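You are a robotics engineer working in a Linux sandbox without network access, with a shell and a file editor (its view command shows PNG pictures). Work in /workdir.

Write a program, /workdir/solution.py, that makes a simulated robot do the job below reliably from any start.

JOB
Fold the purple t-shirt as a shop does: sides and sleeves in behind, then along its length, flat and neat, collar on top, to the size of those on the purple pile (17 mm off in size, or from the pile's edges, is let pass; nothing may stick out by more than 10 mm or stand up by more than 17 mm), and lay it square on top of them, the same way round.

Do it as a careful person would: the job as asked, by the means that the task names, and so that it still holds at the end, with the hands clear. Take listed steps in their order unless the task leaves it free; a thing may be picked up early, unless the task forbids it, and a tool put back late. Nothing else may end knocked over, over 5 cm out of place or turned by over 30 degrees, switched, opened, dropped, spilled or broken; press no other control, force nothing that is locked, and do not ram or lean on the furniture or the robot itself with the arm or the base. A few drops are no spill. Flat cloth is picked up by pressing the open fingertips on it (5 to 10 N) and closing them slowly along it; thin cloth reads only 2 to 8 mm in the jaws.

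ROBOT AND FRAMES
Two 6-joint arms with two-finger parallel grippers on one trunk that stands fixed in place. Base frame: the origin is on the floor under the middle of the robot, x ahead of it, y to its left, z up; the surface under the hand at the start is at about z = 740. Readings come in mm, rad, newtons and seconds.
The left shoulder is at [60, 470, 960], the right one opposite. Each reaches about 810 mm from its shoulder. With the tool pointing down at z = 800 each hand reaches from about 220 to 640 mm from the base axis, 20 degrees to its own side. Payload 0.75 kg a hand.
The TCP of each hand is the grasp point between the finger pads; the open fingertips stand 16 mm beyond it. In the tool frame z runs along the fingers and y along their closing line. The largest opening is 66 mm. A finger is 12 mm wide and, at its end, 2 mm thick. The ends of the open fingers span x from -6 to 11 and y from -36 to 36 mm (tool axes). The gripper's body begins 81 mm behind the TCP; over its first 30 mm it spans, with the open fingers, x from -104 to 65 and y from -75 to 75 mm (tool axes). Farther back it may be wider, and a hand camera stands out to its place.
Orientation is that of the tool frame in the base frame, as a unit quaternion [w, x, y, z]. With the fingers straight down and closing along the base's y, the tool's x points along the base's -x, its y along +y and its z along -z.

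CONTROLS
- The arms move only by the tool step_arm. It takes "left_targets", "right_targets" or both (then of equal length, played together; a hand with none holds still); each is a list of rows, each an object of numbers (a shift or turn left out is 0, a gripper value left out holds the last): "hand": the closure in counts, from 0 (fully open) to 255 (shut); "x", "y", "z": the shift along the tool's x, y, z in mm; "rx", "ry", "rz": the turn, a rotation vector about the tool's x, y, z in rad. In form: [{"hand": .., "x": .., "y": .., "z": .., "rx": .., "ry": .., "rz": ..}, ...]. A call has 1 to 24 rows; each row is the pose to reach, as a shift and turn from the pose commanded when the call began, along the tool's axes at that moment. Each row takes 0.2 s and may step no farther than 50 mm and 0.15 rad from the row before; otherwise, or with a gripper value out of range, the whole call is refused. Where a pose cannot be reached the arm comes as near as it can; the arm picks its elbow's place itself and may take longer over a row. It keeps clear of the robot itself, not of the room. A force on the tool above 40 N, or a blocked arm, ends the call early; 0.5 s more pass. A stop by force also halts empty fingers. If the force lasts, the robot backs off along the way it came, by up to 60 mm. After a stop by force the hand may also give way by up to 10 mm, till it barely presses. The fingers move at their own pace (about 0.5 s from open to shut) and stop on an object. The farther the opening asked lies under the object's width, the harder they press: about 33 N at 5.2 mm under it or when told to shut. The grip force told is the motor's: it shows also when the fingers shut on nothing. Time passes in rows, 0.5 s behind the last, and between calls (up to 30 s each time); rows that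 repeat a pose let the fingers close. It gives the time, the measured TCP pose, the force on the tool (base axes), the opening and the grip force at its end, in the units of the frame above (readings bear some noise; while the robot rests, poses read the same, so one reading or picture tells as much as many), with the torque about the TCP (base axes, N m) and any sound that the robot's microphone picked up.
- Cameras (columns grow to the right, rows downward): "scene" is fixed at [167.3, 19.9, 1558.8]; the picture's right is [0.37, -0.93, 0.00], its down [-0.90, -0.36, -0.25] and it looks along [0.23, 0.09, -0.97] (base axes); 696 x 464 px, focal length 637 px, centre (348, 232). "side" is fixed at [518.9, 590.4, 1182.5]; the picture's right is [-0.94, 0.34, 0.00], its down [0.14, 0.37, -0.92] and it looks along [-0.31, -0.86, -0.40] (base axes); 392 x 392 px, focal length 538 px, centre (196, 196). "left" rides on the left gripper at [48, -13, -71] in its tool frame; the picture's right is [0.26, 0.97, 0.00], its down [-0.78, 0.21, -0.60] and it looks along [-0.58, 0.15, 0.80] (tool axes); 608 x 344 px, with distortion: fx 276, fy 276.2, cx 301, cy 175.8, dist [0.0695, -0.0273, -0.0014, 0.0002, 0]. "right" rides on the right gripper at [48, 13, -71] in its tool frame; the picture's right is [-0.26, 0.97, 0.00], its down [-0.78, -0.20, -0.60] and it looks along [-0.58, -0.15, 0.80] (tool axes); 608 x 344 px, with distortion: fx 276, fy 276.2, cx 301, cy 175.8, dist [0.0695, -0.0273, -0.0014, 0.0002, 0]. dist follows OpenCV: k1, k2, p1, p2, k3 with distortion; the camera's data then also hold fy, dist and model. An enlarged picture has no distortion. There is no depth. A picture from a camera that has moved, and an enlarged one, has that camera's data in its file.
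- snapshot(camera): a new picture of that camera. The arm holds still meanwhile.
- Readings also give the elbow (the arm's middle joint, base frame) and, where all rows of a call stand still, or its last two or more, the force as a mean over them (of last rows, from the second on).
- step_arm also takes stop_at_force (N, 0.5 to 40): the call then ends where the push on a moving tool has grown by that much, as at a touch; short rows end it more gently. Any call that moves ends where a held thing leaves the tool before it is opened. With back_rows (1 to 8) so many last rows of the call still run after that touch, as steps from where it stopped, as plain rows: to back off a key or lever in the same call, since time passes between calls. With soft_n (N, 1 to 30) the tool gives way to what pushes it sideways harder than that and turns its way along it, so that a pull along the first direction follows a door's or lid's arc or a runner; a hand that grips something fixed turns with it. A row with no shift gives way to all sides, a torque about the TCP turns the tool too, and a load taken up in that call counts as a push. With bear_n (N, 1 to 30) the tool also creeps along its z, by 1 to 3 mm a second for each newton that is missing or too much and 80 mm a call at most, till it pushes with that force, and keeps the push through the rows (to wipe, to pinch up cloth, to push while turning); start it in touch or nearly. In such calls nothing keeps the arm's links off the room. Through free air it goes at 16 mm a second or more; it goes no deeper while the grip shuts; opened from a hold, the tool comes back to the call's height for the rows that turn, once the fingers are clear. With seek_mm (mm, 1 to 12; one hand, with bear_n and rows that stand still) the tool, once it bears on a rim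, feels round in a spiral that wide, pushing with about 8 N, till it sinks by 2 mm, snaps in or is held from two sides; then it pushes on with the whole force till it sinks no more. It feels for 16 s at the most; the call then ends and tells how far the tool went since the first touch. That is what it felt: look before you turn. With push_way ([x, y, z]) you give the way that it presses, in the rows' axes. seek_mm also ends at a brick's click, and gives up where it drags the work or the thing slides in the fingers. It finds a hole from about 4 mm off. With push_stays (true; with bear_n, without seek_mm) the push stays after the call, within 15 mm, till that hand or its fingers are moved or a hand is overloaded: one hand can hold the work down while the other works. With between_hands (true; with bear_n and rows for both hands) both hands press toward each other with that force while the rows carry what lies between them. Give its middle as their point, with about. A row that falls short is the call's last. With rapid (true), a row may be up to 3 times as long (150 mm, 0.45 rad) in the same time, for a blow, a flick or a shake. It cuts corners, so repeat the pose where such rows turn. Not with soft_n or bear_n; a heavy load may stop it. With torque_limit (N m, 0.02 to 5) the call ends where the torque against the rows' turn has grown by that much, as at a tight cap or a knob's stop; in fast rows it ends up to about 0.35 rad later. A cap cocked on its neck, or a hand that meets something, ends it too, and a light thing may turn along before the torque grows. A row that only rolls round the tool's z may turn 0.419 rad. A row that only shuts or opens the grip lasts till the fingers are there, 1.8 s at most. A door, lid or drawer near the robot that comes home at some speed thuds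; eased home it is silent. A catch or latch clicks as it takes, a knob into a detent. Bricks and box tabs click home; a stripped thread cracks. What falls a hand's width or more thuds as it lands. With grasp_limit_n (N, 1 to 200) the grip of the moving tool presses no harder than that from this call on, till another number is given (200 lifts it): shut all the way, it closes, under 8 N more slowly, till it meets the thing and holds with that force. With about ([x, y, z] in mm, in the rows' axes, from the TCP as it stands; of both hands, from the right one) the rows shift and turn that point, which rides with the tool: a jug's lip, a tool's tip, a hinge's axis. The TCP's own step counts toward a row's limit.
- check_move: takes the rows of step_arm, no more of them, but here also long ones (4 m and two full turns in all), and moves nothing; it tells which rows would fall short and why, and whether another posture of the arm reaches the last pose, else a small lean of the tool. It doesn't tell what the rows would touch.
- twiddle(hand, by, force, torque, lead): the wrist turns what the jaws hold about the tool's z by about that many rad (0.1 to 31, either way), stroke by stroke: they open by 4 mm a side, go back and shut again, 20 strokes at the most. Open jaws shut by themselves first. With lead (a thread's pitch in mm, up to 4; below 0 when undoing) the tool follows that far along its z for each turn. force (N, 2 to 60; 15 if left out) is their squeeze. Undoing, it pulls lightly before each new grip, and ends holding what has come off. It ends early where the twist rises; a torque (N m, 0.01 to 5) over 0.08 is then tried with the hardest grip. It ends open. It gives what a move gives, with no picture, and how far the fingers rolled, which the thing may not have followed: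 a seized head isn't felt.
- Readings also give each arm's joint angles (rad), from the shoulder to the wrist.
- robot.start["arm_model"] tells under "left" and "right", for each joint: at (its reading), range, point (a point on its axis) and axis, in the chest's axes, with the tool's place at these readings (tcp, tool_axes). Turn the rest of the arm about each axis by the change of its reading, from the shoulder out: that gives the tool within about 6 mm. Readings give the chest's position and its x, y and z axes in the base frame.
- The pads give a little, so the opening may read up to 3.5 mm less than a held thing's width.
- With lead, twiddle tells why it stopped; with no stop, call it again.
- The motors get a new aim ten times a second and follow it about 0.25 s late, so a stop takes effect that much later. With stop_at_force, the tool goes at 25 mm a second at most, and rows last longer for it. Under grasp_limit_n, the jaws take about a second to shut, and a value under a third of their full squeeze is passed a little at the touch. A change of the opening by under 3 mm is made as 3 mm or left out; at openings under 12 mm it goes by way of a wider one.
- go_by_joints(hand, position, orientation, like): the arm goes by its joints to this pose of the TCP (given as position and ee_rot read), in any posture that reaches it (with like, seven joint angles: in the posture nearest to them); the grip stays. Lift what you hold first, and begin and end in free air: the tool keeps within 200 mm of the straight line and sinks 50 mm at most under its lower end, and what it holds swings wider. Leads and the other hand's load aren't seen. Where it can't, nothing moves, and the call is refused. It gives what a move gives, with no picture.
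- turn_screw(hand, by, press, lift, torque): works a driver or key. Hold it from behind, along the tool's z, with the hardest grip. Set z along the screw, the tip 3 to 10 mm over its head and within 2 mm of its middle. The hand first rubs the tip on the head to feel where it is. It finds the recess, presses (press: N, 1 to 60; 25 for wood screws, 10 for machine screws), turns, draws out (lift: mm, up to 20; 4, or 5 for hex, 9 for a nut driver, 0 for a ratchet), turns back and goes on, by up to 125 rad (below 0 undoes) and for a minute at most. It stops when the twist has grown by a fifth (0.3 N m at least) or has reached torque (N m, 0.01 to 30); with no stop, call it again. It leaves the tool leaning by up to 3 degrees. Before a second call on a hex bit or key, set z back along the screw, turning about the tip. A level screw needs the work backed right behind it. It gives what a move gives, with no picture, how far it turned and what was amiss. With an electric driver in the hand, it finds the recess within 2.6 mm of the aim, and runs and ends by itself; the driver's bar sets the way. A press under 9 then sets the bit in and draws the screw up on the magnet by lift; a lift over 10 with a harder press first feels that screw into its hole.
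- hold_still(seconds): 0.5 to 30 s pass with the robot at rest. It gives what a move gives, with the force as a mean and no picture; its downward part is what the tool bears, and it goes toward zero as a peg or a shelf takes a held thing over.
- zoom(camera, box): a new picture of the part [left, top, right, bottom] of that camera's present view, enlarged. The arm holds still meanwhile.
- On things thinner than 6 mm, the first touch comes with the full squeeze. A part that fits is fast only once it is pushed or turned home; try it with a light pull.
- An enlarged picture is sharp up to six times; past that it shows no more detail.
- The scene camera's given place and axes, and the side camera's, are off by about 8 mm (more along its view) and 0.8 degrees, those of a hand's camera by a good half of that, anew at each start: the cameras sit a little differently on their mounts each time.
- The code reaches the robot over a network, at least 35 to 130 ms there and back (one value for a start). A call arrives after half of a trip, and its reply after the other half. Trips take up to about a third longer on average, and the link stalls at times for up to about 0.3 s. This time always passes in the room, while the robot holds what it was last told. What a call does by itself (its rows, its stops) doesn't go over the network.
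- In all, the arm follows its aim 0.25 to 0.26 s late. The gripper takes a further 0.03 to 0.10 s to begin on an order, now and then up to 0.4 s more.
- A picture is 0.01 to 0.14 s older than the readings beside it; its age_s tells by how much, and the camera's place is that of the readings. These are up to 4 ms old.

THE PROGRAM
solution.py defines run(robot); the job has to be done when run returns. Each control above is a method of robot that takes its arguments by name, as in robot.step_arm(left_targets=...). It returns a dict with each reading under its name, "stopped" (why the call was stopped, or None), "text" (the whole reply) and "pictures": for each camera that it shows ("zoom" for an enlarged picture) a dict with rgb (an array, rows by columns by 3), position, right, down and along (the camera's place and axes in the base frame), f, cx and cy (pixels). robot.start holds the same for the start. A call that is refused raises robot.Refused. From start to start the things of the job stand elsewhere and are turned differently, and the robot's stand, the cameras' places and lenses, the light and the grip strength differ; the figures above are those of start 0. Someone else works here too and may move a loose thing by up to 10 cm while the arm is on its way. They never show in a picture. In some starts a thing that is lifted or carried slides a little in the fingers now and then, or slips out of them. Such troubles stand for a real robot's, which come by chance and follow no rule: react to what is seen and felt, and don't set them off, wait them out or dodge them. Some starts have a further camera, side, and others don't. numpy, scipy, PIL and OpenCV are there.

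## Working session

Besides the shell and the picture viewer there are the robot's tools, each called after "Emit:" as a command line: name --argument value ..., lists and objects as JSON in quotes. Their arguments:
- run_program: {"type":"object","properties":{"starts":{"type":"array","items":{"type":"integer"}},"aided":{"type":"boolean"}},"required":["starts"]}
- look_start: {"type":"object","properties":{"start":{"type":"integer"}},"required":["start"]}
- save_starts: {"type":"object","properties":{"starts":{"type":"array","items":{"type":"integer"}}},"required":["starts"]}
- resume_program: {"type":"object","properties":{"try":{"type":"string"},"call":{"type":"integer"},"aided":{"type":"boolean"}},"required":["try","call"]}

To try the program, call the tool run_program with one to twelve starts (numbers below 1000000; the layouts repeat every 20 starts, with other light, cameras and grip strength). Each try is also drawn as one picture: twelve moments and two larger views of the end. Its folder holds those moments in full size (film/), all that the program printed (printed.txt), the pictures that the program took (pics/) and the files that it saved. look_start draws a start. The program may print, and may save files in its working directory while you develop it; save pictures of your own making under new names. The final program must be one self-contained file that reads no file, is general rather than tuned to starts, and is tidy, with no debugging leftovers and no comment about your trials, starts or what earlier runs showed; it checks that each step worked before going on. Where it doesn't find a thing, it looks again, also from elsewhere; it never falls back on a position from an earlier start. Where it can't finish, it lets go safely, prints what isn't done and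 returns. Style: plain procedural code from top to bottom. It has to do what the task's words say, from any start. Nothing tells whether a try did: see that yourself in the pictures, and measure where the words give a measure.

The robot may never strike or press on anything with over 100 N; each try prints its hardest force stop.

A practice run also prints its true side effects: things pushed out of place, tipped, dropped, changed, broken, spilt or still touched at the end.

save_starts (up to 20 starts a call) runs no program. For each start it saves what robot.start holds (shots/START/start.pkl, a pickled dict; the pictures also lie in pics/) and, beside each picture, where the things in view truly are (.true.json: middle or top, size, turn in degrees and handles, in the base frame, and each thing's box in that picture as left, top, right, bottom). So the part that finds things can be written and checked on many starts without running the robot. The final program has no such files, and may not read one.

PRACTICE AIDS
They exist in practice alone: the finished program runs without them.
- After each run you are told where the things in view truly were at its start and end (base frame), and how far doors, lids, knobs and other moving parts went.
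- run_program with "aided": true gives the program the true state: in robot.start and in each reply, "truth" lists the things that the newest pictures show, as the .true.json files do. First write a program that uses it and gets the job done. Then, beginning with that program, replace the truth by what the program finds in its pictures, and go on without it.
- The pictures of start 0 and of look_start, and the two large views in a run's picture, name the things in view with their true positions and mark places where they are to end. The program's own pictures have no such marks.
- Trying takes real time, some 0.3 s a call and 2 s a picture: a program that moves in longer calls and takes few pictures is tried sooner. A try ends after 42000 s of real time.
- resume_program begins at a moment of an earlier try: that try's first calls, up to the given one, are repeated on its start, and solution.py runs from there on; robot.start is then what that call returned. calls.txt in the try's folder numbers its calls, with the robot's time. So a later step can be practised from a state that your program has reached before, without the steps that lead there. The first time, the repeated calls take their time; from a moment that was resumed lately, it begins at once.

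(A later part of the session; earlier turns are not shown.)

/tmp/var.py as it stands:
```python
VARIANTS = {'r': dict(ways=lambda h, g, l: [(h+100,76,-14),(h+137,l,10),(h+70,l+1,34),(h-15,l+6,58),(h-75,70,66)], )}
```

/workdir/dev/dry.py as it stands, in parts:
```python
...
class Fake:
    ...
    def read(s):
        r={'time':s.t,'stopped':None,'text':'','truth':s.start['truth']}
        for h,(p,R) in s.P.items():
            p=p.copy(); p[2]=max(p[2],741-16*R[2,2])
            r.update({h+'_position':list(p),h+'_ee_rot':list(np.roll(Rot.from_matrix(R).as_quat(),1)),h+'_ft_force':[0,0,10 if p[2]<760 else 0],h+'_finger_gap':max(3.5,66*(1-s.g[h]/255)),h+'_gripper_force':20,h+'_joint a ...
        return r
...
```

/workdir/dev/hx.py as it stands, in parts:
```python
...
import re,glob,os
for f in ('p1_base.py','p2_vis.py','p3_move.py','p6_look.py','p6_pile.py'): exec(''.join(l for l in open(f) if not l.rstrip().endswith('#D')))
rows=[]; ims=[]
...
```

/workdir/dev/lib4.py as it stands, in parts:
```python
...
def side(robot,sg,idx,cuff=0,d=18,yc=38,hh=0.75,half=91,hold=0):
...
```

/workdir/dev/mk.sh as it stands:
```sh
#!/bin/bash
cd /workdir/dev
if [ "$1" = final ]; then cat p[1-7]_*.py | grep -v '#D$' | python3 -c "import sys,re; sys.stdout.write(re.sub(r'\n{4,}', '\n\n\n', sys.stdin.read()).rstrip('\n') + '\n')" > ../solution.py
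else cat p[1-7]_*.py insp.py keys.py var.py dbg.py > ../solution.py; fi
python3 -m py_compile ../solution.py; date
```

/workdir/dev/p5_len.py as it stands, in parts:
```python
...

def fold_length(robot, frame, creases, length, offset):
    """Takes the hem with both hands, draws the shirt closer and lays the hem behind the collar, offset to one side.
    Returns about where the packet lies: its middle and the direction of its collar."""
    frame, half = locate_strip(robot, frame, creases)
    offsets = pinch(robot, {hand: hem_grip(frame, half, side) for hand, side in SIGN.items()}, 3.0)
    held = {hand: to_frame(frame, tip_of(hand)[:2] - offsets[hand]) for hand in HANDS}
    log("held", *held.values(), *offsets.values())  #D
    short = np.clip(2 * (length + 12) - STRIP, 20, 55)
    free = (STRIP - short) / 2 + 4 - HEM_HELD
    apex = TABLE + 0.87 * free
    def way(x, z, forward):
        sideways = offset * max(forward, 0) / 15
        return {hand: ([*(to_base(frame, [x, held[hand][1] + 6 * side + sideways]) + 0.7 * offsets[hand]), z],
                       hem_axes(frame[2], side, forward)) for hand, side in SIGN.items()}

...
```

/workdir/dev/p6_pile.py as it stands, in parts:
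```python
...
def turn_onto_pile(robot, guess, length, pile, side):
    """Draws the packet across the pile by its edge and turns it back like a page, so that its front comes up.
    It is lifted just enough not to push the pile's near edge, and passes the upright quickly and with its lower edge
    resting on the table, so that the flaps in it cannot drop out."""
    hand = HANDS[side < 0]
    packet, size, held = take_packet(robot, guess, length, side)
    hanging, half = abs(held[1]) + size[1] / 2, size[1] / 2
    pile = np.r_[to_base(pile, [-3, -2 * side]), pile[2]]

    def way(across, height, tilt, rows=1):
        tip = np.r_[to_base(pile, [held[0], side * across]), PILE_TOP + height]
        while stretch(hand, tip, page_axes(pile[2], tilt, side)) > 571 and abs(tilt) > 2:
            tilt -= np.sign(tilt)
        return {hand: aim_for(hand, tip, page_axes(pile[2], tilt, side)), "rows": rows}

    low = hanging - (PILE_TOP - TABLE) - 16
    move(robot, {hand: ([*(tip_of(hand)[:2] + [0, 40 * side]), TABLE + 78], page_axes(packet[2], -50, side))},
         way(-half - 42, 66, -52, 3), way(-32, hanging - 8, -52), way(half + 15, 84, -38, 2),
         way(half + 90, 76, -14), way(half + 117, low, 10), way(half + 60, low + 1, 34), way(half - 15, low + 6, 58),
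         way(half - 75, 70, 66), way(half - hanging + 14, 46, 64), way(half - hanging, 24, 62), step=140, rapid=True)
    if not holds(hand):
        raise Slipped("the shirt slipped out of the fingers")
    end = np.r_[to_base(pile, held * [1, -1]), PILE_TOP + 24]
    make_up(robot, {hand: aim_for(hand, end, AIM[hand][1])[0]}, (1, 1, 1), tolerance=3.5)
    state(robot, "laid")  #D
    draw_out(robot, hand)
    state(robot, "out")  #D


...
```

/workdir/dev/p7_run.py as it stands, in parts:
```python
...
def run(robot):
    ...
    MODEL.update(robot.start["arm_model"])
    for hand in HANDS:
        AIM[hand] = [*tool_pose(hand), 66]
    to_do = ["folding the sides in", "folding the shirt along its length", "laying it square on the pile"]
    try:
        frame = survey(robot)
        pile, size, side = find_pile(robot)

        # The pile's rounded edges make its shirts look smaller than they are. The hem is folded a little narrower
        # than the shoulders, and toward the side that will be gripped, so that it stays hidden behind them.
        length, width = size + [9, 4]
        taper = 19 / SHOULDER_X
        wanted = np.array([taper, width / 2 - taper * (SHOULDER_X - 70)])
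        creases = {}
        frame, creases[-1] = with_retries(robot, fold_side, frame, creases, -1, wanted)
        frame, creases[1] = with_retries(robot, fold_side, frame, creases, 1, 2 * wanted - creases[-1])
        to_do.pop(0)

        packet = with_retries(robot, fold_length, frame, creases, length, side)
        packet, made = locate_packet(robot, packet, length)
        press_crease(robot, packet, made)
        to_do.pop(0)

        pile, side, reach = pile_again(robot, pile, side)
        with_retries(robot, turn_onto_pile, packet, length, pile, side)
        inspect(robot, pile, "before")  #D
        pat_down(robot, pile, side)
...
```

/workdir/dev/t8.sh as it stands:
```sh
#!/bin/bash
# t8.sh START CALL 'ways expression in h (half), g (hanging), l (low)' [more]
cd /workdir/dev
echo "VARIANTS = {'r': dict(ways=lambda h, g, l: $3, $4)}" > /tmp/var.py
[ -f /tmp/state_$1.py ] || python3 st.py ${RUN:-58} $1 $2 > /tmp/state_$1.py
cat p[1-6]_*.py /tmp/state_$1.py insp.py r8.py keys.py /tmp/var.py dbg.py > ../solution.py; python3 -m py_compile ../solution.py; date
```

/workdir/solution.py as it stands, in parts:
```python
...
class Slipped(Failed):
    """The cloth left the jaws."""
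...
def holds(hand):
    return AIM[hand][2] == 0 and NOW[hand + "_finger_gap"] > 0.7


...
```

Emit:
resume_program --try "058_start418" --call 119 --aided true

```text
start 418: the program ran to its end; ended at 160 s after 8 calls; force stops 0; side effects: none; picture: runs/059_start418/film.png
truly, at the start (base frame, mm): purple t-shirt middle [431.0, 20.0, 742.0], its own corners (two of the hem, then the upper outer ends) [[200.0, -147.0, 742.0], [200.0, 186.0, 742.0], [546.0, 272.0, 743.0], [546.0, -232.0, 743.0]], the middle of its top edge [634.0, 20.0, 742.0], 100% lying open; folded purple t-shirt middle [463.0, 511.0, 771.0], turned -79.0 degrees; folded purple t-shirt middle [476.0, 512.0, 750.0], turned -81.0 degrees
truly, at the end (base frame, mm): purple t-shirt middle [451.0, 501.0, 794.0], its own corners (two of the hem, then the upper outer ends) [[527.0, 582.0, 789.0], [533.0, 498.0, 787.0], [494.0, 550.0, 788.0], [503.0, 465.0, 808.0]], the middle of its top edge [555.0, 543.0, 783.0], 28% lying open; folded purple t-shirt middle [468.0, 500.0, 771.0], turned -74.0 degrees; folded purple t-shirt middle [477.0, 512.0, 750.0], turned -81.0 degrees; confetti tube middle [570.0, -474.0, 845.0], turned -95.0 degrees; confetti tube middle [575.0, -557.0, 845.0], turned -88.0 degrees
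turn took 3.6999999999999886
laid pile ([2, -12], 771.0, np.float64(4.0)) tip [16, -62] 802 c [-14, -6] 796.0 own [[76, 57], [64, -26], [37, 32], [31, -53]] corners [[82, 102], [-121, 72], [-104, -89], [88, -97]] top 834.0
out pile ([3, -12], 771.0, np.float64(5.0)) tip [-2, -136] 867 c [-14, -8] 794.0 own [[76, 57], [66, -26], [38, 32], [30, -53]] corners [[82, 103], [-121, 72], [-104, -97], [89, -99]] top 820.0
end pile ([3, -12], 771.0, np.float64(5.0)) tip [-43, -14] 1032 c [-14, -8] 794.0 own [[76, 57], [66, -26], [38, 32], [30, -53]] corners [[82, 103], [-121, 72], [-104, -97], [89, -99]] top 820.0
```

```bash
cd /workdir/dev; ./t8.sh 418 119 '[(h+90,76,-14),(h+117,l,10),(h+60,l+1,34),(h-15,l+6,58),(h-75,70,66)]' 'cut=(6,7,8,9,10)'
```

```text
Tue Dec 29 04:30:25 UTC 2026
```

Emit:
resume_program --try "058_start418" --call 119 --aided true

```text
start 418: the program ran to its end; ended at 162 s after 17 calls; force stops 0; side effects: none; picture: runs/060_start418/film.png
truly, at the start (base frame, mm): purple t-shirt middle [431.0, 20.0, 742.0], its own corners (two of the hem, then the upper outer ends) [[200.0, -147.0, 742.0], [200.0, 186.0, 742.0], [546.0, 272.0, 743.0], [546.0, -232.0, 743.0]], the middle of its top edge [634.0, 20.0, 742.0], 100% lying open; folded purple t-shirt middle [463.0, 511.0, 771.0], turned -79.0 degrees; folded purple t-shirt middle [476.0, 512.0, 750.0], turned -81.0 degrees
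truly, at the end (base frame, mm): purple t-shirt middle [451.0, 505.0, 795.0], its own corners (two of the hem, then the upper outer ends) [[532.0, 585.0, 787.0], [532.0, 501.0, 788.0], [495.0, 553.0, 789.0], [503.0, 467.0, 808.0]], the middle of its top edge [539.0, 540.0, 784.0], 27% lying open; folded purple t-shirt middle [463.0, 510.0, 771.0], turned -78.0 degrees; folded purple t-shirt middle [476.0, 512.0, 750.0], turned -81.0 degrees; confetti tube middle [570.0, -474.0, 845.0], turned -95.0 degrees; confetti tube middle [575.0, -557.0, 845.0], turned -88.0 degrees
6 pile ([0, 0], 771.0, np.float64(0.0)) tip [-6, 199] 848 c [-25, 192] 803.0 own [[60, 186], [55, 198], [25, 190], [16, 202]] corners [[-86, 260], [-132, 160], [72, 135], [104, 215]] top 890.0
7 pile ([0, 0], 771.0, np.float64(0.0)) tip [6, 133] 863 c [-22, 145] 813.0 own [[62, 165], [46, 120], [27, 159], [23, 139]] corners [[104, 162], [-130, 162], [-127, 146], [72, 82]] top 898.0
8 pile ([0, 0], 771.0, np.float64(0.0)) tip [8, 63] 870 c [-20, 85] 817.0 own [[71, 124], [44, 70], [29, 114], [23, 71]] corners [[93, 143], [-118, 118], [-109, 23], [69, 13]] top 894.0
9 pile ([0, -1], 771.0, np.float64(1.0)) tip [12, 1] 849 c [-16, 46] 811.0 own [[78, 99], [53, 21], [35, 82], [27, 10]] corners [[93, 122], [-119, 106], [-108, -28], [76, -43]] top 868.0
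10 pile ([0, -1], 771.0, np.float64(1.0)) tip [14, -50] 824 c [-13, 1] 803.0 own [[81, 63], [64, -21], [39, 38], [31, -42]] corners [[86, 106], [-118, 79], [-104, -81], [83, -86]] top 845.0
turn took 7.0
laid pile ([0, -1], 771.0, np.float64(1.0)) tip [16, -59] 803 c [-12, -3] 797.0 own [[82, 59], [65, -22], [39, 35], [32, -50]] corners [[87, 101], [-117, 79], [-104, -85], [89, -89]] top 833.0
out pile ([0, -1], 771.0, np.float64(1.0)) tip [-8, -139] 869 c [-13, -4] 795.0 own [[82, 59], [66, -23], [39, 35], [31, -51]] corners [[87, 101], [-117, 79], [-105, -91], [88, -91]] top 821.0
end pile ([0, -1], 771.0, np.float64(1.0)) tip [-43, -12] 1030 c [-13, -4] 795.0 own [[82, 59], [66, -23], [39, 35], [31, -51]] corners [[87, 101], [-117, 79], [-105, -91], [88, -91]] top 821.0
```

```bash
cd /workdir/dev; ./t8.sh 418 119 '[(h+90,76,-14),(h+117,l,10),(h+60,l+1,34),(h-15,l+6,58,2),(h-75,70,66,3)]'
```

```text
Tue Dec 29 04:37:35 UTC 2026
```

Emit:
resume_program --try "058_start418" --call 119 --aided true

```text
start 418: the program ran to its end; ended at 160 s after 8 calls; force stops 0; side effects: none; picture: runs/061_start418/film.png
truly, at the start (base frame, mm): purple t-shirt middle [431.0, 20.0, 742.0], its own corners (two of the hem, then the upper outer ends) [[200.0, -147.0, 742.0], [200.0, 186.0, 742.0], [546.0, 272.0, 743.0], [546.0, -232.0, 743.0]], the middle of its top edge [634.0, 20.0, 742.0], 100% lying open; folded purple t-shirt middle [463.0, 511.0, 771.0], turned -79.0 degrees; folded purple t-shirt middle [476.0, 512.0, 750.0], turned -81.0 degrees
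truly, at the end (base frame, mm): purple t-shirt middle [451.0, 505.0, 795.0], its own corners (two of the hem, then the upper outer ends) [[534.0, 583.0, 789.0], [532.0, 500.0, 788.0], [496.0, 552.0, 789.0], [502.0, 467.0, 808.0]], the middle of its top edge [545.0, 543.0, 784.0], 28% lying open; folded purple t-shirt middle [462.0, 511.0, 771.0], turned -79.0 degrees; folded purple t-shirt middle [475.0, 513.0, 750.0], turned -82.0 degrees; confetti tube middle [570.0, -474.0, 845.0], turned -95.0 degrees; confetti tube middle [575.0, -557.0, 845.0], turned -88.0 degrees
turn took 4.199999999999989
laid pile tip [17, -60] 801 c [-11, -4] 797.0 own [[83, 56], [67, -23], [40, 33], [33, -51]] corners [[87, 104], [-118, 76], [-102, -84], [91, -90]] top 835.0
out pile tip [-6, -138] 864 c [-13, -4] 795.0 own [[83, 57], [66, -24], [40, 34], [30, -51]] corners [[87, 104], [-118, 79], [-106, -89], [89, -93]] top 820.0
end pile ([-1, 0], 771.0, np.float64(0.0)) tip [-43, -14] 1032 c [-13, -4] 795.0 own [[83, 57], [66, -24], [40, 34], [30, -51]] corners [[87, 104], [-118, 79], [-106, -89], [89, -93]] top 820.0
```

```bash
cd /workdir/dev; python3 - <<'EOF'
s=open('p6_pile.py').read()
old=s[s.index("         way(half + 90, 76, -14), way(half + 117"):s.index("    if not holds(hand):\n        raise Slipped(\"the shirt slipped")]
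new='''         way(half + 90, 76, -14), way(half + 117, low, 10), way(half + 60, low + 1, 34),
         way(half - 15, low + 6, 58, 2), way(half - 75, 70, 66, 3), way(half - hanging + 14, 46, 64),
         way(half - hanging, 24, 62), step=140, rapid=True)
'''
s=s.replace(old,new)
s=s.replace('''    It is lifted just enough not to push the pile's near edge, and passes the upright quickly and with its lower edge
    resting on the table, so that the flaps in it cannot drop out."""''','''    It is lifted just enough not to push the pile's near edge. It passes the upright quickly and with its lower edge
    resting on the table, so that the flaps in it cannot drop out, and meets the pile's far edge gently."""''')
open('p6_pile.py','w').write(s)
s=open('p5_len.py').read()
s=s.replace("def fold_length(robot, frame, creases, length, offset):","def fold_length(robot, frame, creases, length):")
s=s.replace("lays the hem behind the collar, offset to one side.","lays the hem behind the collar.")
s=s.replace("        sideways = offset * max(forward, 0) / 15\n","").replace(" + 6 * side + sideways]"," + 6 * side]")
open('p5_len.py','w').write(s)
s=open('p7_run.py').read()
s=s.replace("creases, length, side)","creases, length)")
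s=s.replace('''The hem is folded a little narrower
        # than the shoulders, and toward the side that will be gripped, so that it stays hidden behind them.''','''The hem is folded a little narrower
        # than the shoulders, so that it stays hidden behind them.''')
open('p7_run.py','w').write(s)
EOF
./mk.sh; CL=3 timeout 500 python3 dry2.py 5 2>&1 | tail -6; ./mk.sh final; cd ..; wc solution.py; awk 'length>120' solution.py; grep -nE "log\(|mark\(|trace\(|state\(|inspect|V\(|truth|open\(" solution.py; python3 -m pyflakes solution.py 2>&1 | head; python3 - <<'EOF'
import ast,re
src=open('/workdir/solution.py').read(); t=ast.parse(src)
names=[n.name for n in t.body if isinstance(n,(ast.FunctionDef,ast.ClassDef))]+[x.id for n in t.body if isinstance(n,ast.Assign) for tt in n.targets for x in ast.walk(tt) if isinstance(x,ast.Name)]
print([n for n in names if len(re.findall(r'\b'+n+r'\b',src))<2])
for f in ast.walk(t):
    if isinstance(f,ast.FunctionDef):
        st={x.id for x in ast.walk(f) if isinstance(x,ast.Name) and isinstance(x.ctx,ast.Store)}|{a.arg for a in f.args.args}
        ld={x.id for x in ast.walk(f) if isinstance(x,ast.Name) and isinstance(x.ctx,ast.Load)}
        u=st-ld-{'_'}
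        if u: print(f.name,u)
EOF
sed -n '/^def held_along/,$p' solution.py
```

```text
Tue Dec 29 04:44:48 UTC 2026
start 5
  call 37 run>with_retries>fold_side left to [604. -30. 764.] err 0 jmargin 0.03 wrist 582 q6 0.39 clear 36
  call 38 run>with_retries>fold_side>let_go left to [593. -32. 844.] err 0 jmargin 0.04 wrist 583 q6 0.41 clear 42
  call 39 run>with_retries>fold_side>withdraw left to [280. 310. 950.] err 0 jmargin 0.35 wrist 543 q6 0.22 clear 116
Not done: laying it square on the pile (the shirt does not lie neatly on the pile).
 time 191 calls 102
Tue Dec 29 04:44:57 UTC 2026
 1210  7991 60499 solution.py
96:    purple = (np.log(b / g) > 0.17) & (r > g) & (b > 45)
100:    wood = (np.log(r / b) > np.where(r > 70, 0.15, 0.3)) & (np.log(g / b) > np.where(r > 110, 0.02, 0.08))
python3.13: No module named pyflakes
['run']
def held_along(robot, hand, packet, size, tip):
    """Where along the packet the jaws hold it. The scene camera shows their tip, expected at the given point,
    and how far the packet went along with the lower finger."""
    pic = picture(robot, "scene")
    seen = fingertip_in(pic, tip, bearing(AIM[hand][1][:, 2]), 36)
    fold = end_of(edge_points(pic, TABLE + 8), packet, (-150, -90), (0, 65), 35)
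    expected = to_frame(packet, tip[:2])[0]
    if seen is None or fold is None:
        return expected
    return np.clip(to_frame(packet, seen)[0] - (fold + size[0] / 2), expected - 20, expected + 20)


def take_packet(robot, guess, length, side):
    """The hand on the pile's side slides its lower finger under that edge of the packet, while the other one
    holds the packet down, and shuts. Returns the packet's frame and size, and the held point in that frame."""
    hand, other = HANDS[::side]
    packet, size = locate_packet(robot, guess, length)
    axes = page_axes(packet[2], -SCOOP_TILT, side)
    inward, sideways = unit(bearing(axes[:, 2])), unit(bearing(axes[:, 2]) + 90)
    goal = to_base(packet, [SCOOP_X, side * (size[1] / 2 - SCOOP_DEPTH)])
    axes = aim_for(hand, np.r_[goal, TABLE + 25], axes)[1]

    def lower_tip():
        return tip_of(hand) + lower_finger(tool_pose(hand)[1], SCOOP_OPENING)

    # Feel for the table beside the packet: a true touch bends the lower finger, which the opening shows.
    beside = goal - (SCOOP_DEPTH + 30) * inward
    move(robot, *[{hand: (np.r_[beside, z] - lower_finger(axes, SCOOP_OPENING), axes, SCOOP_OPENING)}
                  for z in (820, 775, 760)])
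    free_gap = NOW[hand + "_finger_gap"]
    for _ in range(5):
        move(robot, shifted([hand], [0, 0, -25]), step=5, stop_at_force=8)
        if NOW[hand + "_finger_gap"] < free_gap - 0.25:
            break
    else:
        raise Slipped("the table was not felt")
    upper, too_high = 2 * tip_of(hand) - lower_tip(), lower_tip()[2] - (TABLE + 1)
    seen = fingertip_in(picture(robot, "scene"), upper - [0, 0, too_high], bearing(inward))
    error = (aim_for(hand, upper, axes)[0] - upper)[:2] if seen is None else upper[:2] - seen
    goal = goal + error

    spot = to_base(packet, [SCOOP_X, -25 * side])
    outward = bearing(spot - SHOULDER[other][:2])
    move(robot, {other: ([*spot, 830], leaning(other, [*spot, TABLE], (outward + 90) % 180, outward), 40)},
         {other: ([*spot, 785],)}, {other: ([*spot, TABLE + 6],), "rows": 3})

    # The finger only skims the table, and moves from side to side so that the cloth does not cling to it.
    edge = AIM[hand][0] + np.r_[goal - (SCOOP_DEPTH + 6) * inward - lower_tip()[:2], 0]
    ways = []
    for k in range(1, 10):
        shift = (SCOOP_DEPTH + 6) * k / 9 * inward + 20 * (-1) ** k * (k < 9) * sideways
        ways.append({hand: (edge + np.r_[shift, np.interp(k / 9, [0.3, 0.8], [0, 4])],), "rows": 2})
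    move(robot, {hand: (edge,), "rows": 4})
    move(robot, *ways)
    make_up(robot, {hand: tip_of(hand) + np.r_[goal - lower_tip()[:2], 0]}, tolerance=4)
    move(robot, {hand: ([*(lower_tip()[:2] + 2 * inward), tip_of(hand)[2] - 4], None, 0), "rows": 4}, {"rows": 2},
         grasp_limit_n=30)
    if NOW[hand + "_finger_gap"] < 3:
        draw_out(robot, hand)
        raise Slipped("the fingers did not get under the cloth")
    withdraw(robot, [other])
    tip = tip_of(hand) - [*error, too_high - 5]
    held = np.array([held_along(robot, hand, packet, size, tip), to_frame(packet, tip[:2])[1] + 8 * side])
    return packet, size, held


def draw_out(robot, hand):
    """Lifts the upper finger well off the cloth and draws the lower one out from under it."""
    move(robot, {hand: (AIM[hand][0] - lower_finger(AIM[hand][1], 40), None, 46), "rows": 4})
    back = -unit(bearing(AIM[hand][1][:, 2]))
    move(robot, shifted([hand], np.r_[80 * back, 4]), shifted([hand], np.r_[95 * back, 60]), step=18)


def turn_onto_pile(robot, guess, length, pile, side):
    """Draws the packet across the pile by its edge and turns it back like a page, so that its front comes up.
    It is lifted just enough not to push the pile's near edge. It passes the upright quickly and with its lower edge
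    resting on the table, so that the flaps in it cannot drop out, and meets the pile's far edge gently."""
    hand = HANDS[side < 0]
    packet, size, held = take_packet(robot, guess, length, side)
    hanging, half = abs(held[1]) + size[1] / 2, size[1] / 2
    pile = np.r_[to_base(pile, [-3, -2 * side]), pile[2]]

    def way(across, height, tilt, rows=1):
        tip = np.r_[to_base(pile, [held[0], side * across]), PILE_TOP + height]
        while stretch(hand, tip, page_axes(pile[2], tilt, side)) > 571 and abs(tilt) > 2:
            tilt -= np.sign(tilt)
        return {hand: aim_for(hand, tip, page_axes(pile[2], tilt, side)), "rows": rows}

    low = hanging - (PILE_TOP - TABLE) - 16
    move(robot, {hand: ([*(tip_of(hand)[:2] + [0, 40 * side]), TABLE + 78], page_axes(packet[2], -50, side))},
         way(-half - 42, 66, -52, 3), way(-32, hanging - 8, -52), way(half + 15, 84, -38, 2),
         way(half + 90, 76, -14), way(half + 117, low, 10), way(half + 60, low + 1, 34),
         way(half - 15, low + 6, 58, 2), way(half - 75, 70, 66, 3), way(half - hanging + 14, 46, 64),
         way(half - hanging, 24, 62), step=140, rapid=True)
    if not holds(hand):
        raise Slipped("the shirt slipped out of the fingers")
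    end = np.r_[to_base(pile, held * [1, -1]), PILE_TOP + 24]
    make_up(robot, {hand: aim_for(hand, end, AIM[hand][1])[0]}, (1, 1, 1), tolerance=3.5)
    draw_out(robot, hand)


def pat_down(robot, pile, side):
    """Presses flat, with a light touch, what the grip and the turn have raised."""
    hand = HANDS[side < 0]
    for x, y in ((10, -58), (65, -52), (-62, -55), (-72, 0), (-62, 55), (0, 58), (60, 52), (35, 5)):
        spot = to_base(pile, [x, side * y])
        axes = facing(90 + pile[2], np.clip((330 - spot[0]) / 3, 0, 28), 180)
        up, near, down = (aim_for(hand, np.r_[spot, PILE_TOP + z], axes) for z in (70, 36, -4))
        move(robot, {hand: (*up, 32)}, {hand: near, "rows": 2})
        move(robot, {hand: down}, step=5, stop_at_force=4)
        move(robot, {hand: up, "rows": 3})


def check_pile(robot, pile, side, before):
    """Looks whether the table is clear of the shirt, and from above whether the pile has kept its outline."""
    move(robot, shifted([HANDS[side < 0]], [0, 0, 50]))
    reach = pile_reach(look_at(robot, pile, side), pile, side, PILE_TOP + 20)
    if reach is None:
        reach = pile_reach(look_at(robot, pile, side, 90 + side * pile[2], 30, 290), pile, side, PILE_TOP + 20)
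    withdraw(robot)
    scene = picture(robot, "scene")
    purple = np.abs(to_frame(pile, on_plane(scene, np.argwhere(colour_masks(scene)[0])[:, ::-1], PILE_TOP)))
    beside = (purple > before[:2] + 55).any(1) & (np.linalg.norm(purple, axis=1) < 550)
    if reach is None or beside.sum() > 300:
        raise Failed("the shirt does not lie neatly on the pile")
    if (reach - before).max() > 20:
        raise Failed(f"the shirt stands out from the pile by about {(reach - before).max():.0f} mm")


# ---------------------------------------------------------------- the job

def run(robot):
    NOW.update(robot.start)
    MODEL.update(robot.start["arm_model"])
    for hand in HANDS:
        AIM[hand] = [*tool_pose(hand), 66]
    to_do = ["folding the sides in", "folding the shirt along its length", "laying it square on the pile"]
    try:
        frame = survey(robot)
        pile, size, side = find_pile(robot)

        # The pile's rounded edges make its shirts look smaller than they are. The hem is folded a little narrower
        # than the shoulders, so that it stays hidden behind them.
        length, width = size + [9, 4]
        taper = 19 / SHOULDER_X
        wanted = np.array([taper, width / 2 - taper * (SHOULDER_X - 70)])
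        creases = {}
        frame, creases[-1] = with_retries(robot, fold_side, frame, creases, -1, wanted)
        frame, creases[1] = with_retries(robot, fold_side, frame, creases, 1, 2 * wanted - creases[-1])
        to_do.pop(0)

        packet = with_retries(robot, fold_length, frame, creases, length)
        packet, made = locate_packet(robot, packet, length)
        press_crease(robot, packet, made)
        to_do.pop(0)

        pile, side, reach = pile_again(robot, pile, side)
        with_retries(robot, turn_onto_pile, packet, length, pile, side)
        pat_down(robot, pile, side)
        check_pile(robot, pile, side, reach)
        print("The shirt lies folded on the pile.")
    except (Failed, robot.Refused) as trouble:
        print(f"Not done: {', '.join(to_do)} ({trouble}).")
        try:
            put_down(robot)
        except (Failed, robot.Refused):
            print("The hands could not be taken clear.")
```

```bash
cd /workdir/dev; mkdir -p final062; cp ../solution.py p[1-7]_*.py final062/
```

```text
(no output)
```

Emit:
run_program --starts '[500,501,502,503,504,505,506,507,508,509,510,511]'

```text
start 500: the program ran to its end; ended at 208 s after 150 calls; force stops 0; side effects: none; picture: runs/062_start500/film.png
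truly, at the start (base frame, mm): purple t-shirt middle [431.0, 20.0, 742.0], its own corners (two of the hem, then the upper outer ends) [[200.0, -147.0, 742.0], [200.0, 186.0, 742.0], [546.0, 272.0, 743.0], [546.0, -232.0, 743.0]], the middle of its top edge [634.0, 20.0, 742.0], 100% lying open; folded purple t-shirt middle [380.0, 494.0, 771.0], turned -59.0 degrees; folded purple t-shirt middle [392.0, 489.0, 750.0], turned -62.0 degrees
truly, at the end (base frame, mm): purple t-shirt middle [369.0, 483.0, 792.0], its own corners (two of the hem, then the upper outer ends) [[419.0, 587.0, 787.0], [444.0, 508.0, 791.0], [381.0, 548.0, 791.0], [439.0, 460.0, 797.0]], the middle of its top edge [459.0, 551.0, 783.0], 29% lying open; folded purple t-shirt middle [381.0, 493.0, 771.0], turned -58.0 degrees; folded purple t-shirt middle [392.0, 490.0, 750.0], turned -62.0 degrees; confetti tube middle [570.0, -474.0, 845.0], turned -95.0 degrees; confetti tube middle [575.0, -557.0, 845.0], turned -88.0 degrees
The shirt lies folded on the pile.

start 501: the simulator could not run this start; take another

start 502: the program ran to its end; ended at 203 s after 137 calls; force stops 0; side effects: none; picture: runs/062_start502/film.png
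truly, at the start (base frame, mm): purple t-shirt middle [431.0, 20.0, 742.0], its own corners (two of the hem, then the upper outer ends) [[200.0, -147.0, 742.0], [200.0, 186.0, 742.0], [546.0, 272.0, 743.0], [546.0, -232.0, 743.0]], the middle of its top edge [634.0, 20.0, 742.0], 100% lying open; folded purple t-shirt middle [455.0, 488.0, 771.0], turned -69.0 degrees; confetti tube middle [570.0, -474.0, 845.0], turned -95.0 degrees; folded purple t-shirt middle [468.0, 486.0, 750.0], turned -71.0 degrees
truly, at the end (base frame, mm): purple t-shirt middle [443.0, 478.0, 793.0], its own corners (two of the hem, then the upper outer ends) [[519.0, 558.0, 787.0], [519.0, 492.0, 787.0], [470.0, 547.0, 791.0], [505.0, 439.0, 805.0]], the middle of its top edge [546.0, 524.0, 783.0], 27% lying open; folded purple t-shirt middle [454.0, 489.0, 771.0], turned -70.0 degrees; folded purple t-shirt middle [467.0, 488.0, 750.0], turned -72.0 degrees; confetti tube middle [570.0, -474.0, 845.0], turned -95.0 degrees
The shirt lies folded on the pile.

start 503: the simulator could not run this start; take another

start 504: the simulator could not run this start; take another

start 505: the program ran to its end; ended at 201 s after 137 calls; force stops 0; side effects: none; picture: runs/062_start505/film.png
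truly, at the start (base frame, mm): purple t-shirt middle [431.0, 20.0, 742.0], its own corners (two of the hem, then the upper outer ends) [[200.0, -147.0, 742.0], [200.0, 186.0, 742.0], [546.0, 272.0, 743.0], [546.0, -232.0, 743.0]], the middle of its top edge [634.0, 20.0, 742.0], 100% lying open; folded purple t-shirt middle [416.0, 475.0, 771.0], turned -118.0 degrees; folded purple t-shirt middle [420.0, 468.0, 750.0], turned -121.0 degrees
truly, at the end (base frame, mm): purple t-shirt middle [406.0, 474.0, 792.0], its own corners (two of the hem, then the upper outer ends) [[520.0, 476.0, 789.0], [465.0, 430.0, 790.0], [467.0, 484.0, 790.0], [419.0, 411.0, 799.0]], the middle of its top edge [508.0, 425.0, 783.0], 29% lying open; folded purple t-shirt middle [416.0, 475.0, 771.0], turned -118.0 degrees; folded purple t-shirt middle [420.0, 468.0, 750.0], turned -121.0 degrees; confetti tube middle [570.0, -474.0, 845.0], turned -95.0 degrees; bubble tub middle [568.0, -467.0, 1172.0], turned -89.0 degrees; confetti tube middle [575.0, -557.0, 845.0], turned -88.0 degrees
The shirt lies folded on the pile.

start 506: the simulator could not run this start; take another

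start 507: the simulator could not run this start; take another

start 508: the program ran to its end; ended at 196 s after 137 calls; force stops 0; side effects: none; picture: runs/062_start508/film.png
truly, at the start (base frame, mm): purple t-shirt middle [431.0, 20.0, 742.0], its own corners (two of the hem, then the upper outer ends) [[200.0, -147.0, 742.0], [200.0, 186.0, 742.0], [546.0, 272.0, 743.0], [546.0, -232.0, 743.0]], the middle of its top edge [634.0, 20.0, 742.0], 100% lying open; folded purple t-shirt middle [398.0, 431.0, 771.0], turned -93.0 degrees; folded purple t-shirt middle [408.0, 419.0, 750.0], turned -96.0 degrees
truly, at the end (base frame, mm): purple t-shirt middle [389.0, 424.0, 792.0], its own corners (two of the hem, then the upper outer ends) [[493.0, 487.0, 787.0], [468.0, 389.0, 789.0], [438.0, 466.0, 789.0], [430.0, 373.0, 800.0]], the middle of its top edge [502.0, 426.0, 783.0], 29% lying open; folded purple t-shirt middle [399.0, 430.0, 771.0], turned -93.0 degrees; folded purple t-shirt middle [408.0, 419.0, 750.0], turned -96.0 degrees; confetti tube middle [570.0, -474.0, 845.0], turned -95.0 degrees; confetti tube middle [575.0, -557.0, 845.0], turned -88.0 degrees
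The shirt lies folded on the pile.

start 509: the program ran to its end; ended at 211 s after 140 calls; force stops 0; side effects: none; picture: runs/062_start509/film.png
truly, at the start (base frame, mm): purple t-shirt middle [431.0, 20.0, 742.0], its own corners (two of the hem, then the upper outer ends) [[200.0, -147.0, 742.0], [200.0, 186.0, 742.0], [546.0, 272.0, 743.0], [546.0, -232.0, 743.0]], the middle of its top edge [634.0, 20.0, 742.0], 100% lying open
truly, at the end (base frame, mm): purple t-shirt middle [347.0, 517.0, 793.0], its own corners (two of the hem, then the upper outer ends) [[430.0, 587.0, 784.0], [424.0, 514.0, 789.0], [389.0, 572.0, 789.0], [404.0, 484.0, 797.0]], the middle of its top edge [453.0, 550.0, 784.0], 28% lying open; folded purple t-shirt middle [361.0, 522.0, 771.0], turned -75.0 degrees; folded purple t-shirt middle [374.0, 524.0, 750.0], turned -78.0 degrees; confetti tube middle [570.0, -474.0, 845.0], turned -95.0 degrees; confetti tube middle [575.0, -557.0, 845.0], turned -88.0 degrees
The shirt lies folded on the pile.

start 510: the program ran to its end; ended at 210 s after 151 calls; force stops 0; side effects: none; picture: runs/062_start510/film.png
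truly, at the start (base frame, mm): purple t-shirt middle [431.0, 20.0, 742.0], its own corners (two of the hem, then the upper outer ends) [[200.0, -147.0, 742.0], [200.0, 186.0, 742.0], [546.0, 272.0, 743.0], [546.0, -232.0, 743.0]], the middle of its top edge [634.0, 20.0, 742.0], 100% lying open; folded purple t-shirt middle [385.0, 513.0, 771.0], turned -82.0 degrees; folded purple t-shirt middle [399.0, 512.0, 750.0], turned -85.0 degrees
truly, at the end (base frame, mm): purple t-shirt middle [376.0, 503.0, 793.0], its own corners (two of the hem, then the upper outer ends) [[452.0, 576.0, 787.0], [436.0, 501.0, 787.0], [424.0, 557.0, 790.0], [433.0, 457.0, 805.0]], the middle of its top edge [468.0, 535.0, 783.0], 28% lying open; folded purple t-shirt middle [386.0, 513.0, 771.0], turned -82.0 degrees; folded purple t-shirt middle [399.0, 512.0, 750.0], turned -85.0 degrees; confetti tube middle [570.0, -474.0, 845.0], turned -95.0 degrees; confetti tube middle [575.0, -557.0, 845.0], turned -88.0 degrees
The shirt lies folded on the pile.

start 511: the program ran to its end; ended at 201 s after 136 calls; force stops 0; side effects: none; picture: runs/062_start511/film.png
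truly, at the start (base frame, mm): purple t-shirt middle [431.0, 20.0, 742.0], its own corners (two of the hem, then the upper outer ends) [[200.0, -147.0, 742.0], [200.0, 186.0, 742.0], [546.0, 272.0, 743.0], [546.0, -232.0, 743.0]], the middle of its top edge [634.0, 20.0, 742.0], 100% lying open; folded purple t-shirt middle [330.0, 419.0, 771.0], turned -59.0 degrees; folded purple t-shirt middle [342.0, 414.0, 750.0], turned -61.0 degrees; confetti tube middle [570.0, -474.0, 845.0], turned -95.0 degrees
truly, at the end (base frame, mm): purple t-shirt middle [323.0, 413.0, 794.0], its own corners (two of the hem, then the upper outer ends) [[377.0, 507.0, 787.0], [389.0, 422.0, 792.0], [352.0, 474.0, 790.0], [381.0, 401.0, 802.0]], the middle of its top edge [401.0, 465.0, 783.0], 27% lying open; folded purple t-shirt middle [329.0, 420.0, 771.0], turned -59.0 degrees; folded purple t-shirt middle [341.0, 415.0, 750.0], turned -62.0 degrees; confetti tube middle [570.0, -474.0, 845.0], turned -95.0 degrees; confetti tube middle [575.0, -557.0, 845.0], turned -88.0 degrees
The shirt lies folded on the pile.
```

```bash
cd /workdir/dev; ls ../runs | grep ^062; for s in 501 503; do ls -la ../runs/062_start$s 2>/dev/null | head; done; df -h /workdir /tmp | head; du -sh ../runs; free -g; python3 fin2.py 62 500,502,505,508,509,510,511; cat pf.py
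```

```text
062_start500
062_start501
062_start502
062_start503
062_start504
062_start505
062_start506
062_start507
062_start508
062_start509
062_start510
062_start511
total 84
drwxr-xr-x   4 agent agent  4096 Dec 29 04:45 .
drwxr-xr-x 291 agent agent 12288 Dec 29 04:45 ..
drwxr-xr-x   2 agent agent  4096 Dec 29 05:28 .link
drwxr-xr-x   2 agent agent  4096 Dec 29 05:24 pics
-rw-r--r--   1 agent agent     0 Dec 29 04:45 printed.txt
-rw-r--r--   1 agent agent 60499 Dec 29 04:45 solution.py
total 84
drwxr-xr-x   4 agent agent  4096 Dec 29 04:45 .
drwxr-xr-x 291 agent agent 12288 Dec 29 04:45 ..
drwxr-xr-x   2 agent agent  4096 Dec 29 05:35 .link
drwxr-xr-x   2 agent agent  4096 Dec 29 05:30 pics
-rw-r--r--   1 agent agent     0 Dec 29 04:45 printed.txt
-rw-r--r--   1 agent agent 60499 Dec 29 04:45 solution.py
Filesystem      Size  Used Avail Use% Mounted on
/dev/vda        252G   16G   67G  19% /
/dev/vda        252G   16G   67G  19% /
14G	../runs
               total        used        free      shared  buff/cache   available
Mem:               3           0           3           0           0           3
Swap:              0           0           0
500 pile collar/crease/far/near [107. 109.  88.  88.] after [108. 119.  95.  97.] cam moved 5.6
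502 pile collar/crease/far/near [109. 112.  90.  91.] after [111. 125.  91.  97.] cam moved 2.4
505 pile collar/crease/far/near [107. 110.  90.  90.] after [115. 113.  92. 103.] cam moved 8.9
508 pile collar/crease/far/near [104. 108.  87.  88.] after [110. 110.  86. 102.] cam moved 6.9
509 pile collar/crease/far/near [107. 110.  88.  89.] after [110. 123.  94. 100.] cam moved 12.7
510 pile collar/crease/far/near [109. 110.  90.  91.] after [115.  nan  92.  95.] cam moved 12.7
511 pile collar/crease/far/near [106. 110.  89.  89.] after [111. 115.  97. 101.] cam moved 3.1
# pf.py < reply text : true end state in the pile's frame
import sys,re,numpy as np
exec(open('/workdir/dev/p1_base.py').read())
for line in sys.stdin:
    v=line.split()
    if not v: continue
    s=v[0]; n=list(map(float,v[1:])); fr=np.array([n[0],n[1],n[2]+90]); P=np.array(n[3:]).reshape(-1,2)
    print(s,dict(zip(['c','h0','h1','s0','s1','neck'],np.round(to_frame(fr,P)).astype(int).tolist())))
```

View /workdir/pics/m.png

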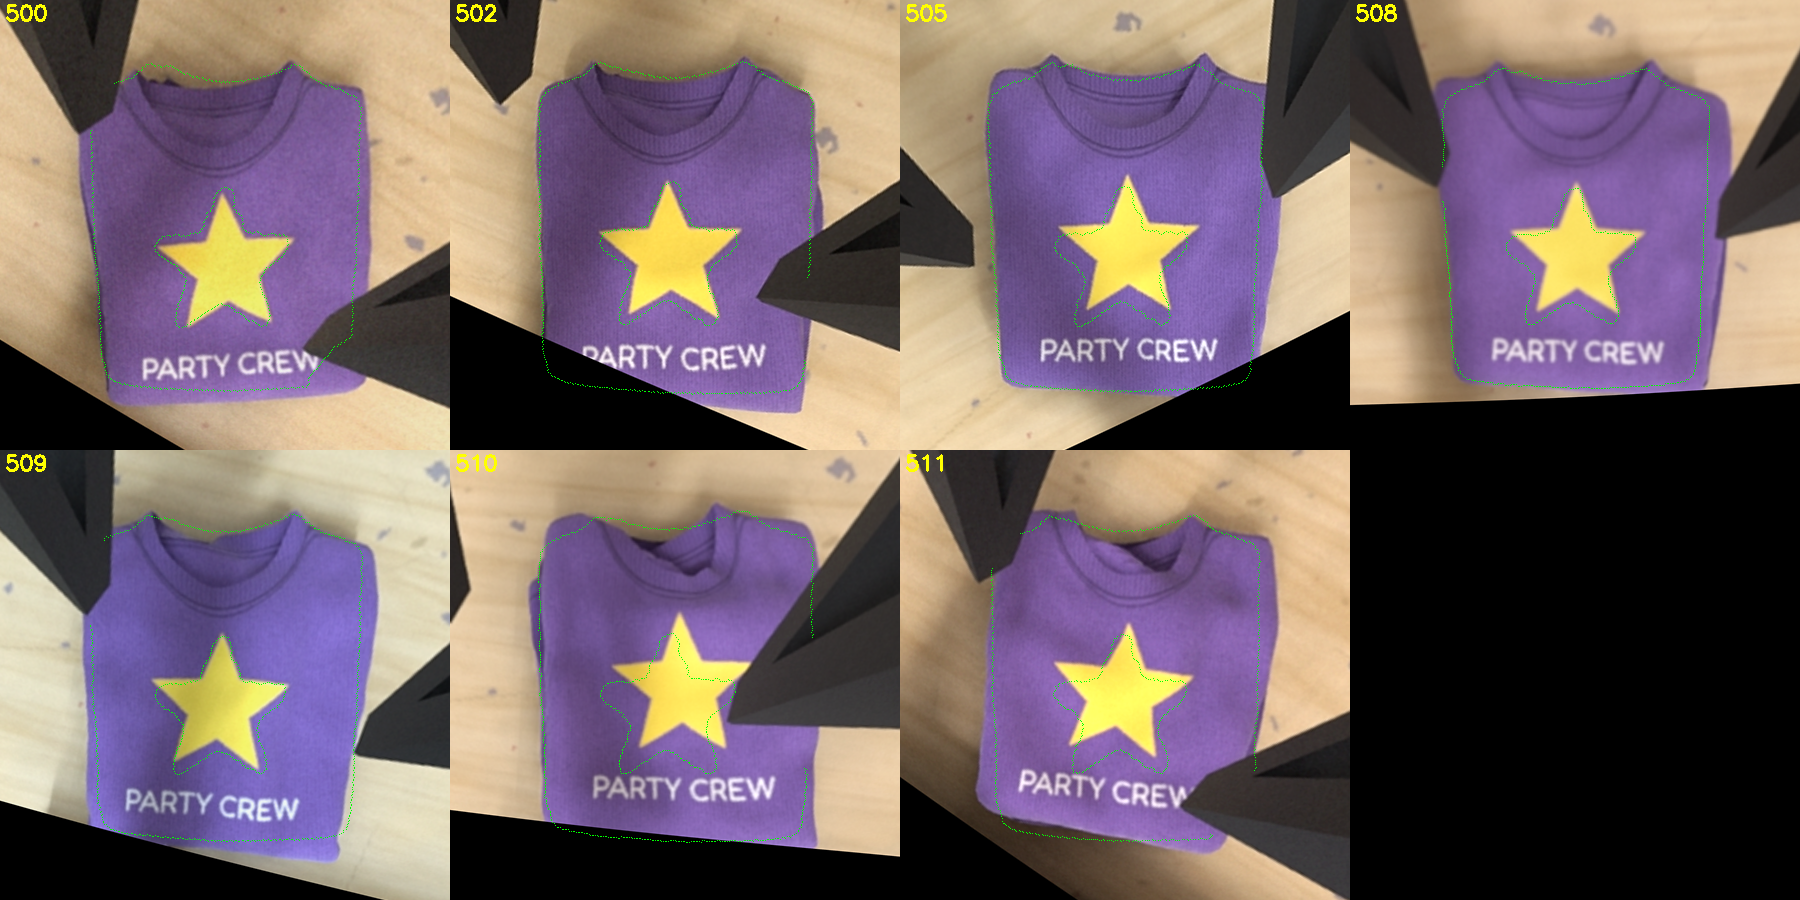

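```bash
cd /workdir/runs; for s in 500 501 502 503 504 505 506 507 508 509 510 511; do d=062_start$s; echo $s $(ls $d/pics/*.png | wc -l) $(ls $d/pics/*.png | tail -1 | xargs basename) $(date -r $(ls $d/pics/*.png | tail -1) +%T) $(date -r $d/.link +%T 2>/dev/null) $(ls $d | tr '\n' ' '); done; cd ../dev; python3 - <<'EOF'
import glob,cv2,numpy as np
ims=[]
for s in (501,503,504,506,507):
    f=sorted(glob.glob(f'/workdir/runs/062_start{s}/pics/*_scene.png'))[-1]; im=cv2.imread(f); cv2.putText(im,f'{s} {f[-13:]}',(5,25),0,0.8,(0,255,255),2); ims.append(cv2.resize(im,(522,348)))
ims.append(np.zeros_like(ims[0]))
cv2.imwrite('/workdir/pics/m.png',np.vstack([np.hstack(ims[:3]),np.hstack(ims[3:])]))
EOF
```

```text
500 49 173_scene.png 00:00:00 calls.txt film film.png pics printed.txt solution.py
501 41 116_scene.png 00:00:00 05:28:40 pics printed.txt solution.py
502 44 161_scene.png 00:00:00 calls.txt film film.png pics printed.txt solution.py
503 47 123_scene.png 00:00:00 05:35:20 pics printed.txt solution.py
504 44 126_scene.png 00:00:00 05:39:55 pics printed.txt solution.py
505 44 159_scene.png 00:00:00 calls.txt film film.png pics printed.txt solution.py
506 41 112_scene.png 00:00:00 05:36:15 pics printed.txt solution.py
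507 41 112_scene.png 00:00:00 05:34:21 pics printed.txt solution.py
508 44 158_scene.png 00:00:00 calls.txt film film.png pics printed.txt solution.py
509 46 165_scene.png 00:00:00 calls.txt film film.png pics printed.txt solution.py
510 51 174_scene.png 00:00:00 calls.txt film film.png pics printed.txt solution.py
511 44 160_scene.png 00:00:00 calls.txt film film.png pics printed.txt solution.py
```

View /workdir/pics/m.png

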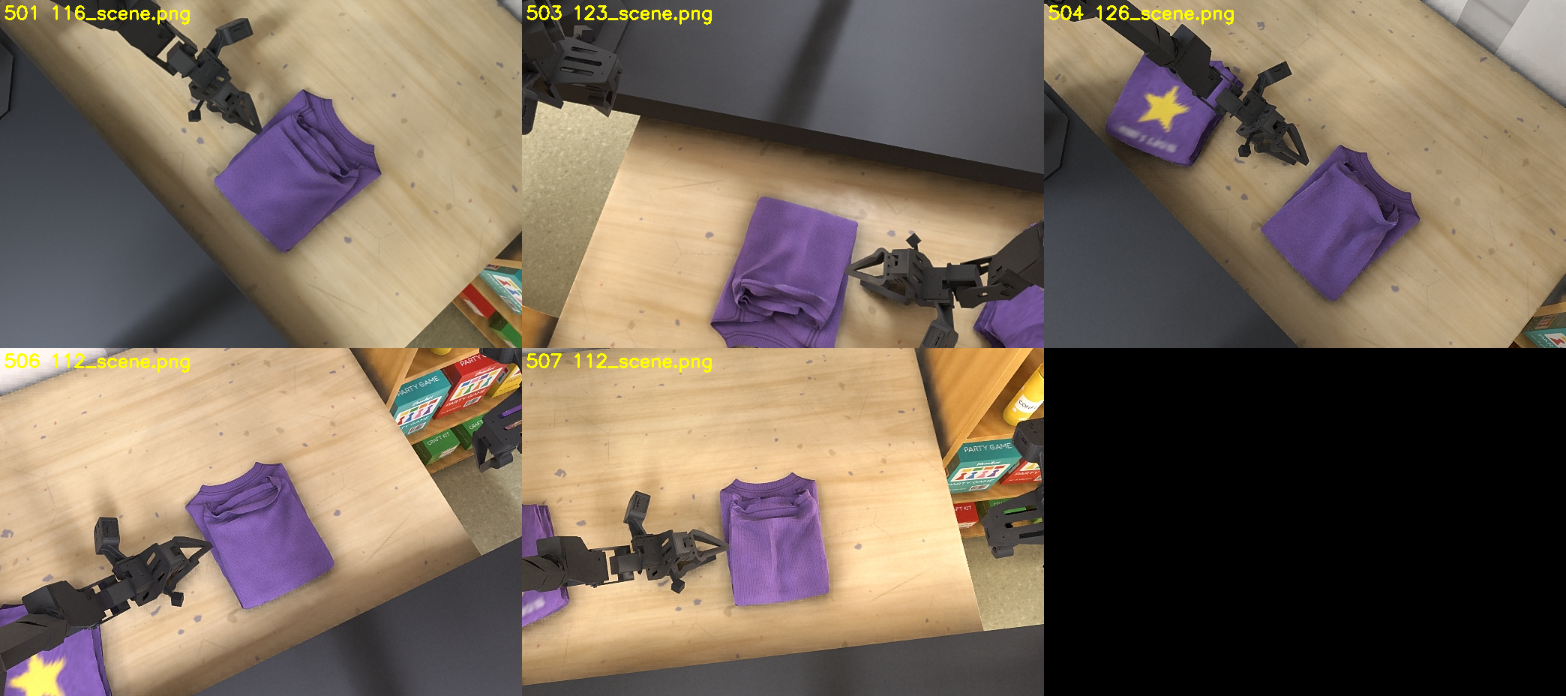

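```bash
cd /workdir/runs; for s in 501 503 504 506 507; do d=062_start$s; echo $s pics-dir $(date -r $d/pics +%T) ended $(date -r $d/.link +%T); done; for s in 500 502 505 508 509 510 511; do d=062_start$s; echo $s $(date -r $d/pics +%T) $(date -r $d/calls.txt +%T); done; sed -n '95,125p' 062_start508/calls.txt; stat -c '%n %w %z' 062_start508/pics/1[01]*.png 062_start508/pics/1[2-9]*.png
```

```text
501 pics-dir 05:24:15 ended 05:28:40
503 pics-dir 05:30:36 ended 05:35:20
504 pics-dir 05:34:44 ended 05:39:55
506 pics-dir 05:31:45 ended 05:36:15
507 pics-dir 05:29:59 ended 05:34:21
500 06:24:37 00:00:00
502 06:23:17 00:00:00
505 06:22:09 00:00:00
508 06:23:49 00:00:00
509 06:24:25 00:00:00
510 06:22:03 00:00:00
511 06:21:16 00:00:00
95 128.3 s step_arm
96 129.9 s step_arm
97 129.9 s snapshot
98 133.4 s step_arm
99 134.8 s step_arm
100 138.9 s step_arm
101 139.7 s step_arm
102 141.5 s step_arm
103 144.3 s step_arm
104 144.3 s snapshot
105 148.6 s step_arm
106 149.4 s step_arm
107 150.8 s step_arm
108 153.2 s step_arm
109 156.0 s step_arm
110 158.0 s step_arm
111 159.2 s step_arm
112 160.6 s step_arm
113 162.6 s step_arm
114 163.8 s step_arm
115 165.6 s step_arm
116 167.6 s step_arm
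117 168.7 s step_arm
118 170.1 s step_arm
119 172.2 s step_arm
120 173.4 s step_arm
121 174.8 s step_arm
122 176.8 s step_arm
123 178.0 s step_arm
124 179.4 s step_arm
125 181.5 s step_arm
062_start508/pics/107_left.png 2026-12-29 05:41:03.374161724 +0000 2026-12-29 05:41:03.379929721 +0000
062_start508/pics/109_scene.png 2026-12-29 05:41:10.026161967 +0000 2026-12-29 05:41:10.033783364 +0000
062_start508/pics/112_scene.png 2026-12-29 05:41:26.714162577 +0000 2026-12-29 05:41:26.722949350 +0000
062_start508/pics/120_scene.png 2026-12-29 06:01:27.630206470 +0000 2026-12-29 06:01:27.635678290 +0000
062_start508/pics/156_left.png 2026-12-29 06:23:45.366255363 +0000 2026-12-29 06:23:45.373097934 +0000
062_start508/pics/158_scene.png 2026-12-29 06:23:49.470255513 +0000 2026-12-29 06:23:49.474557930 +0000
```

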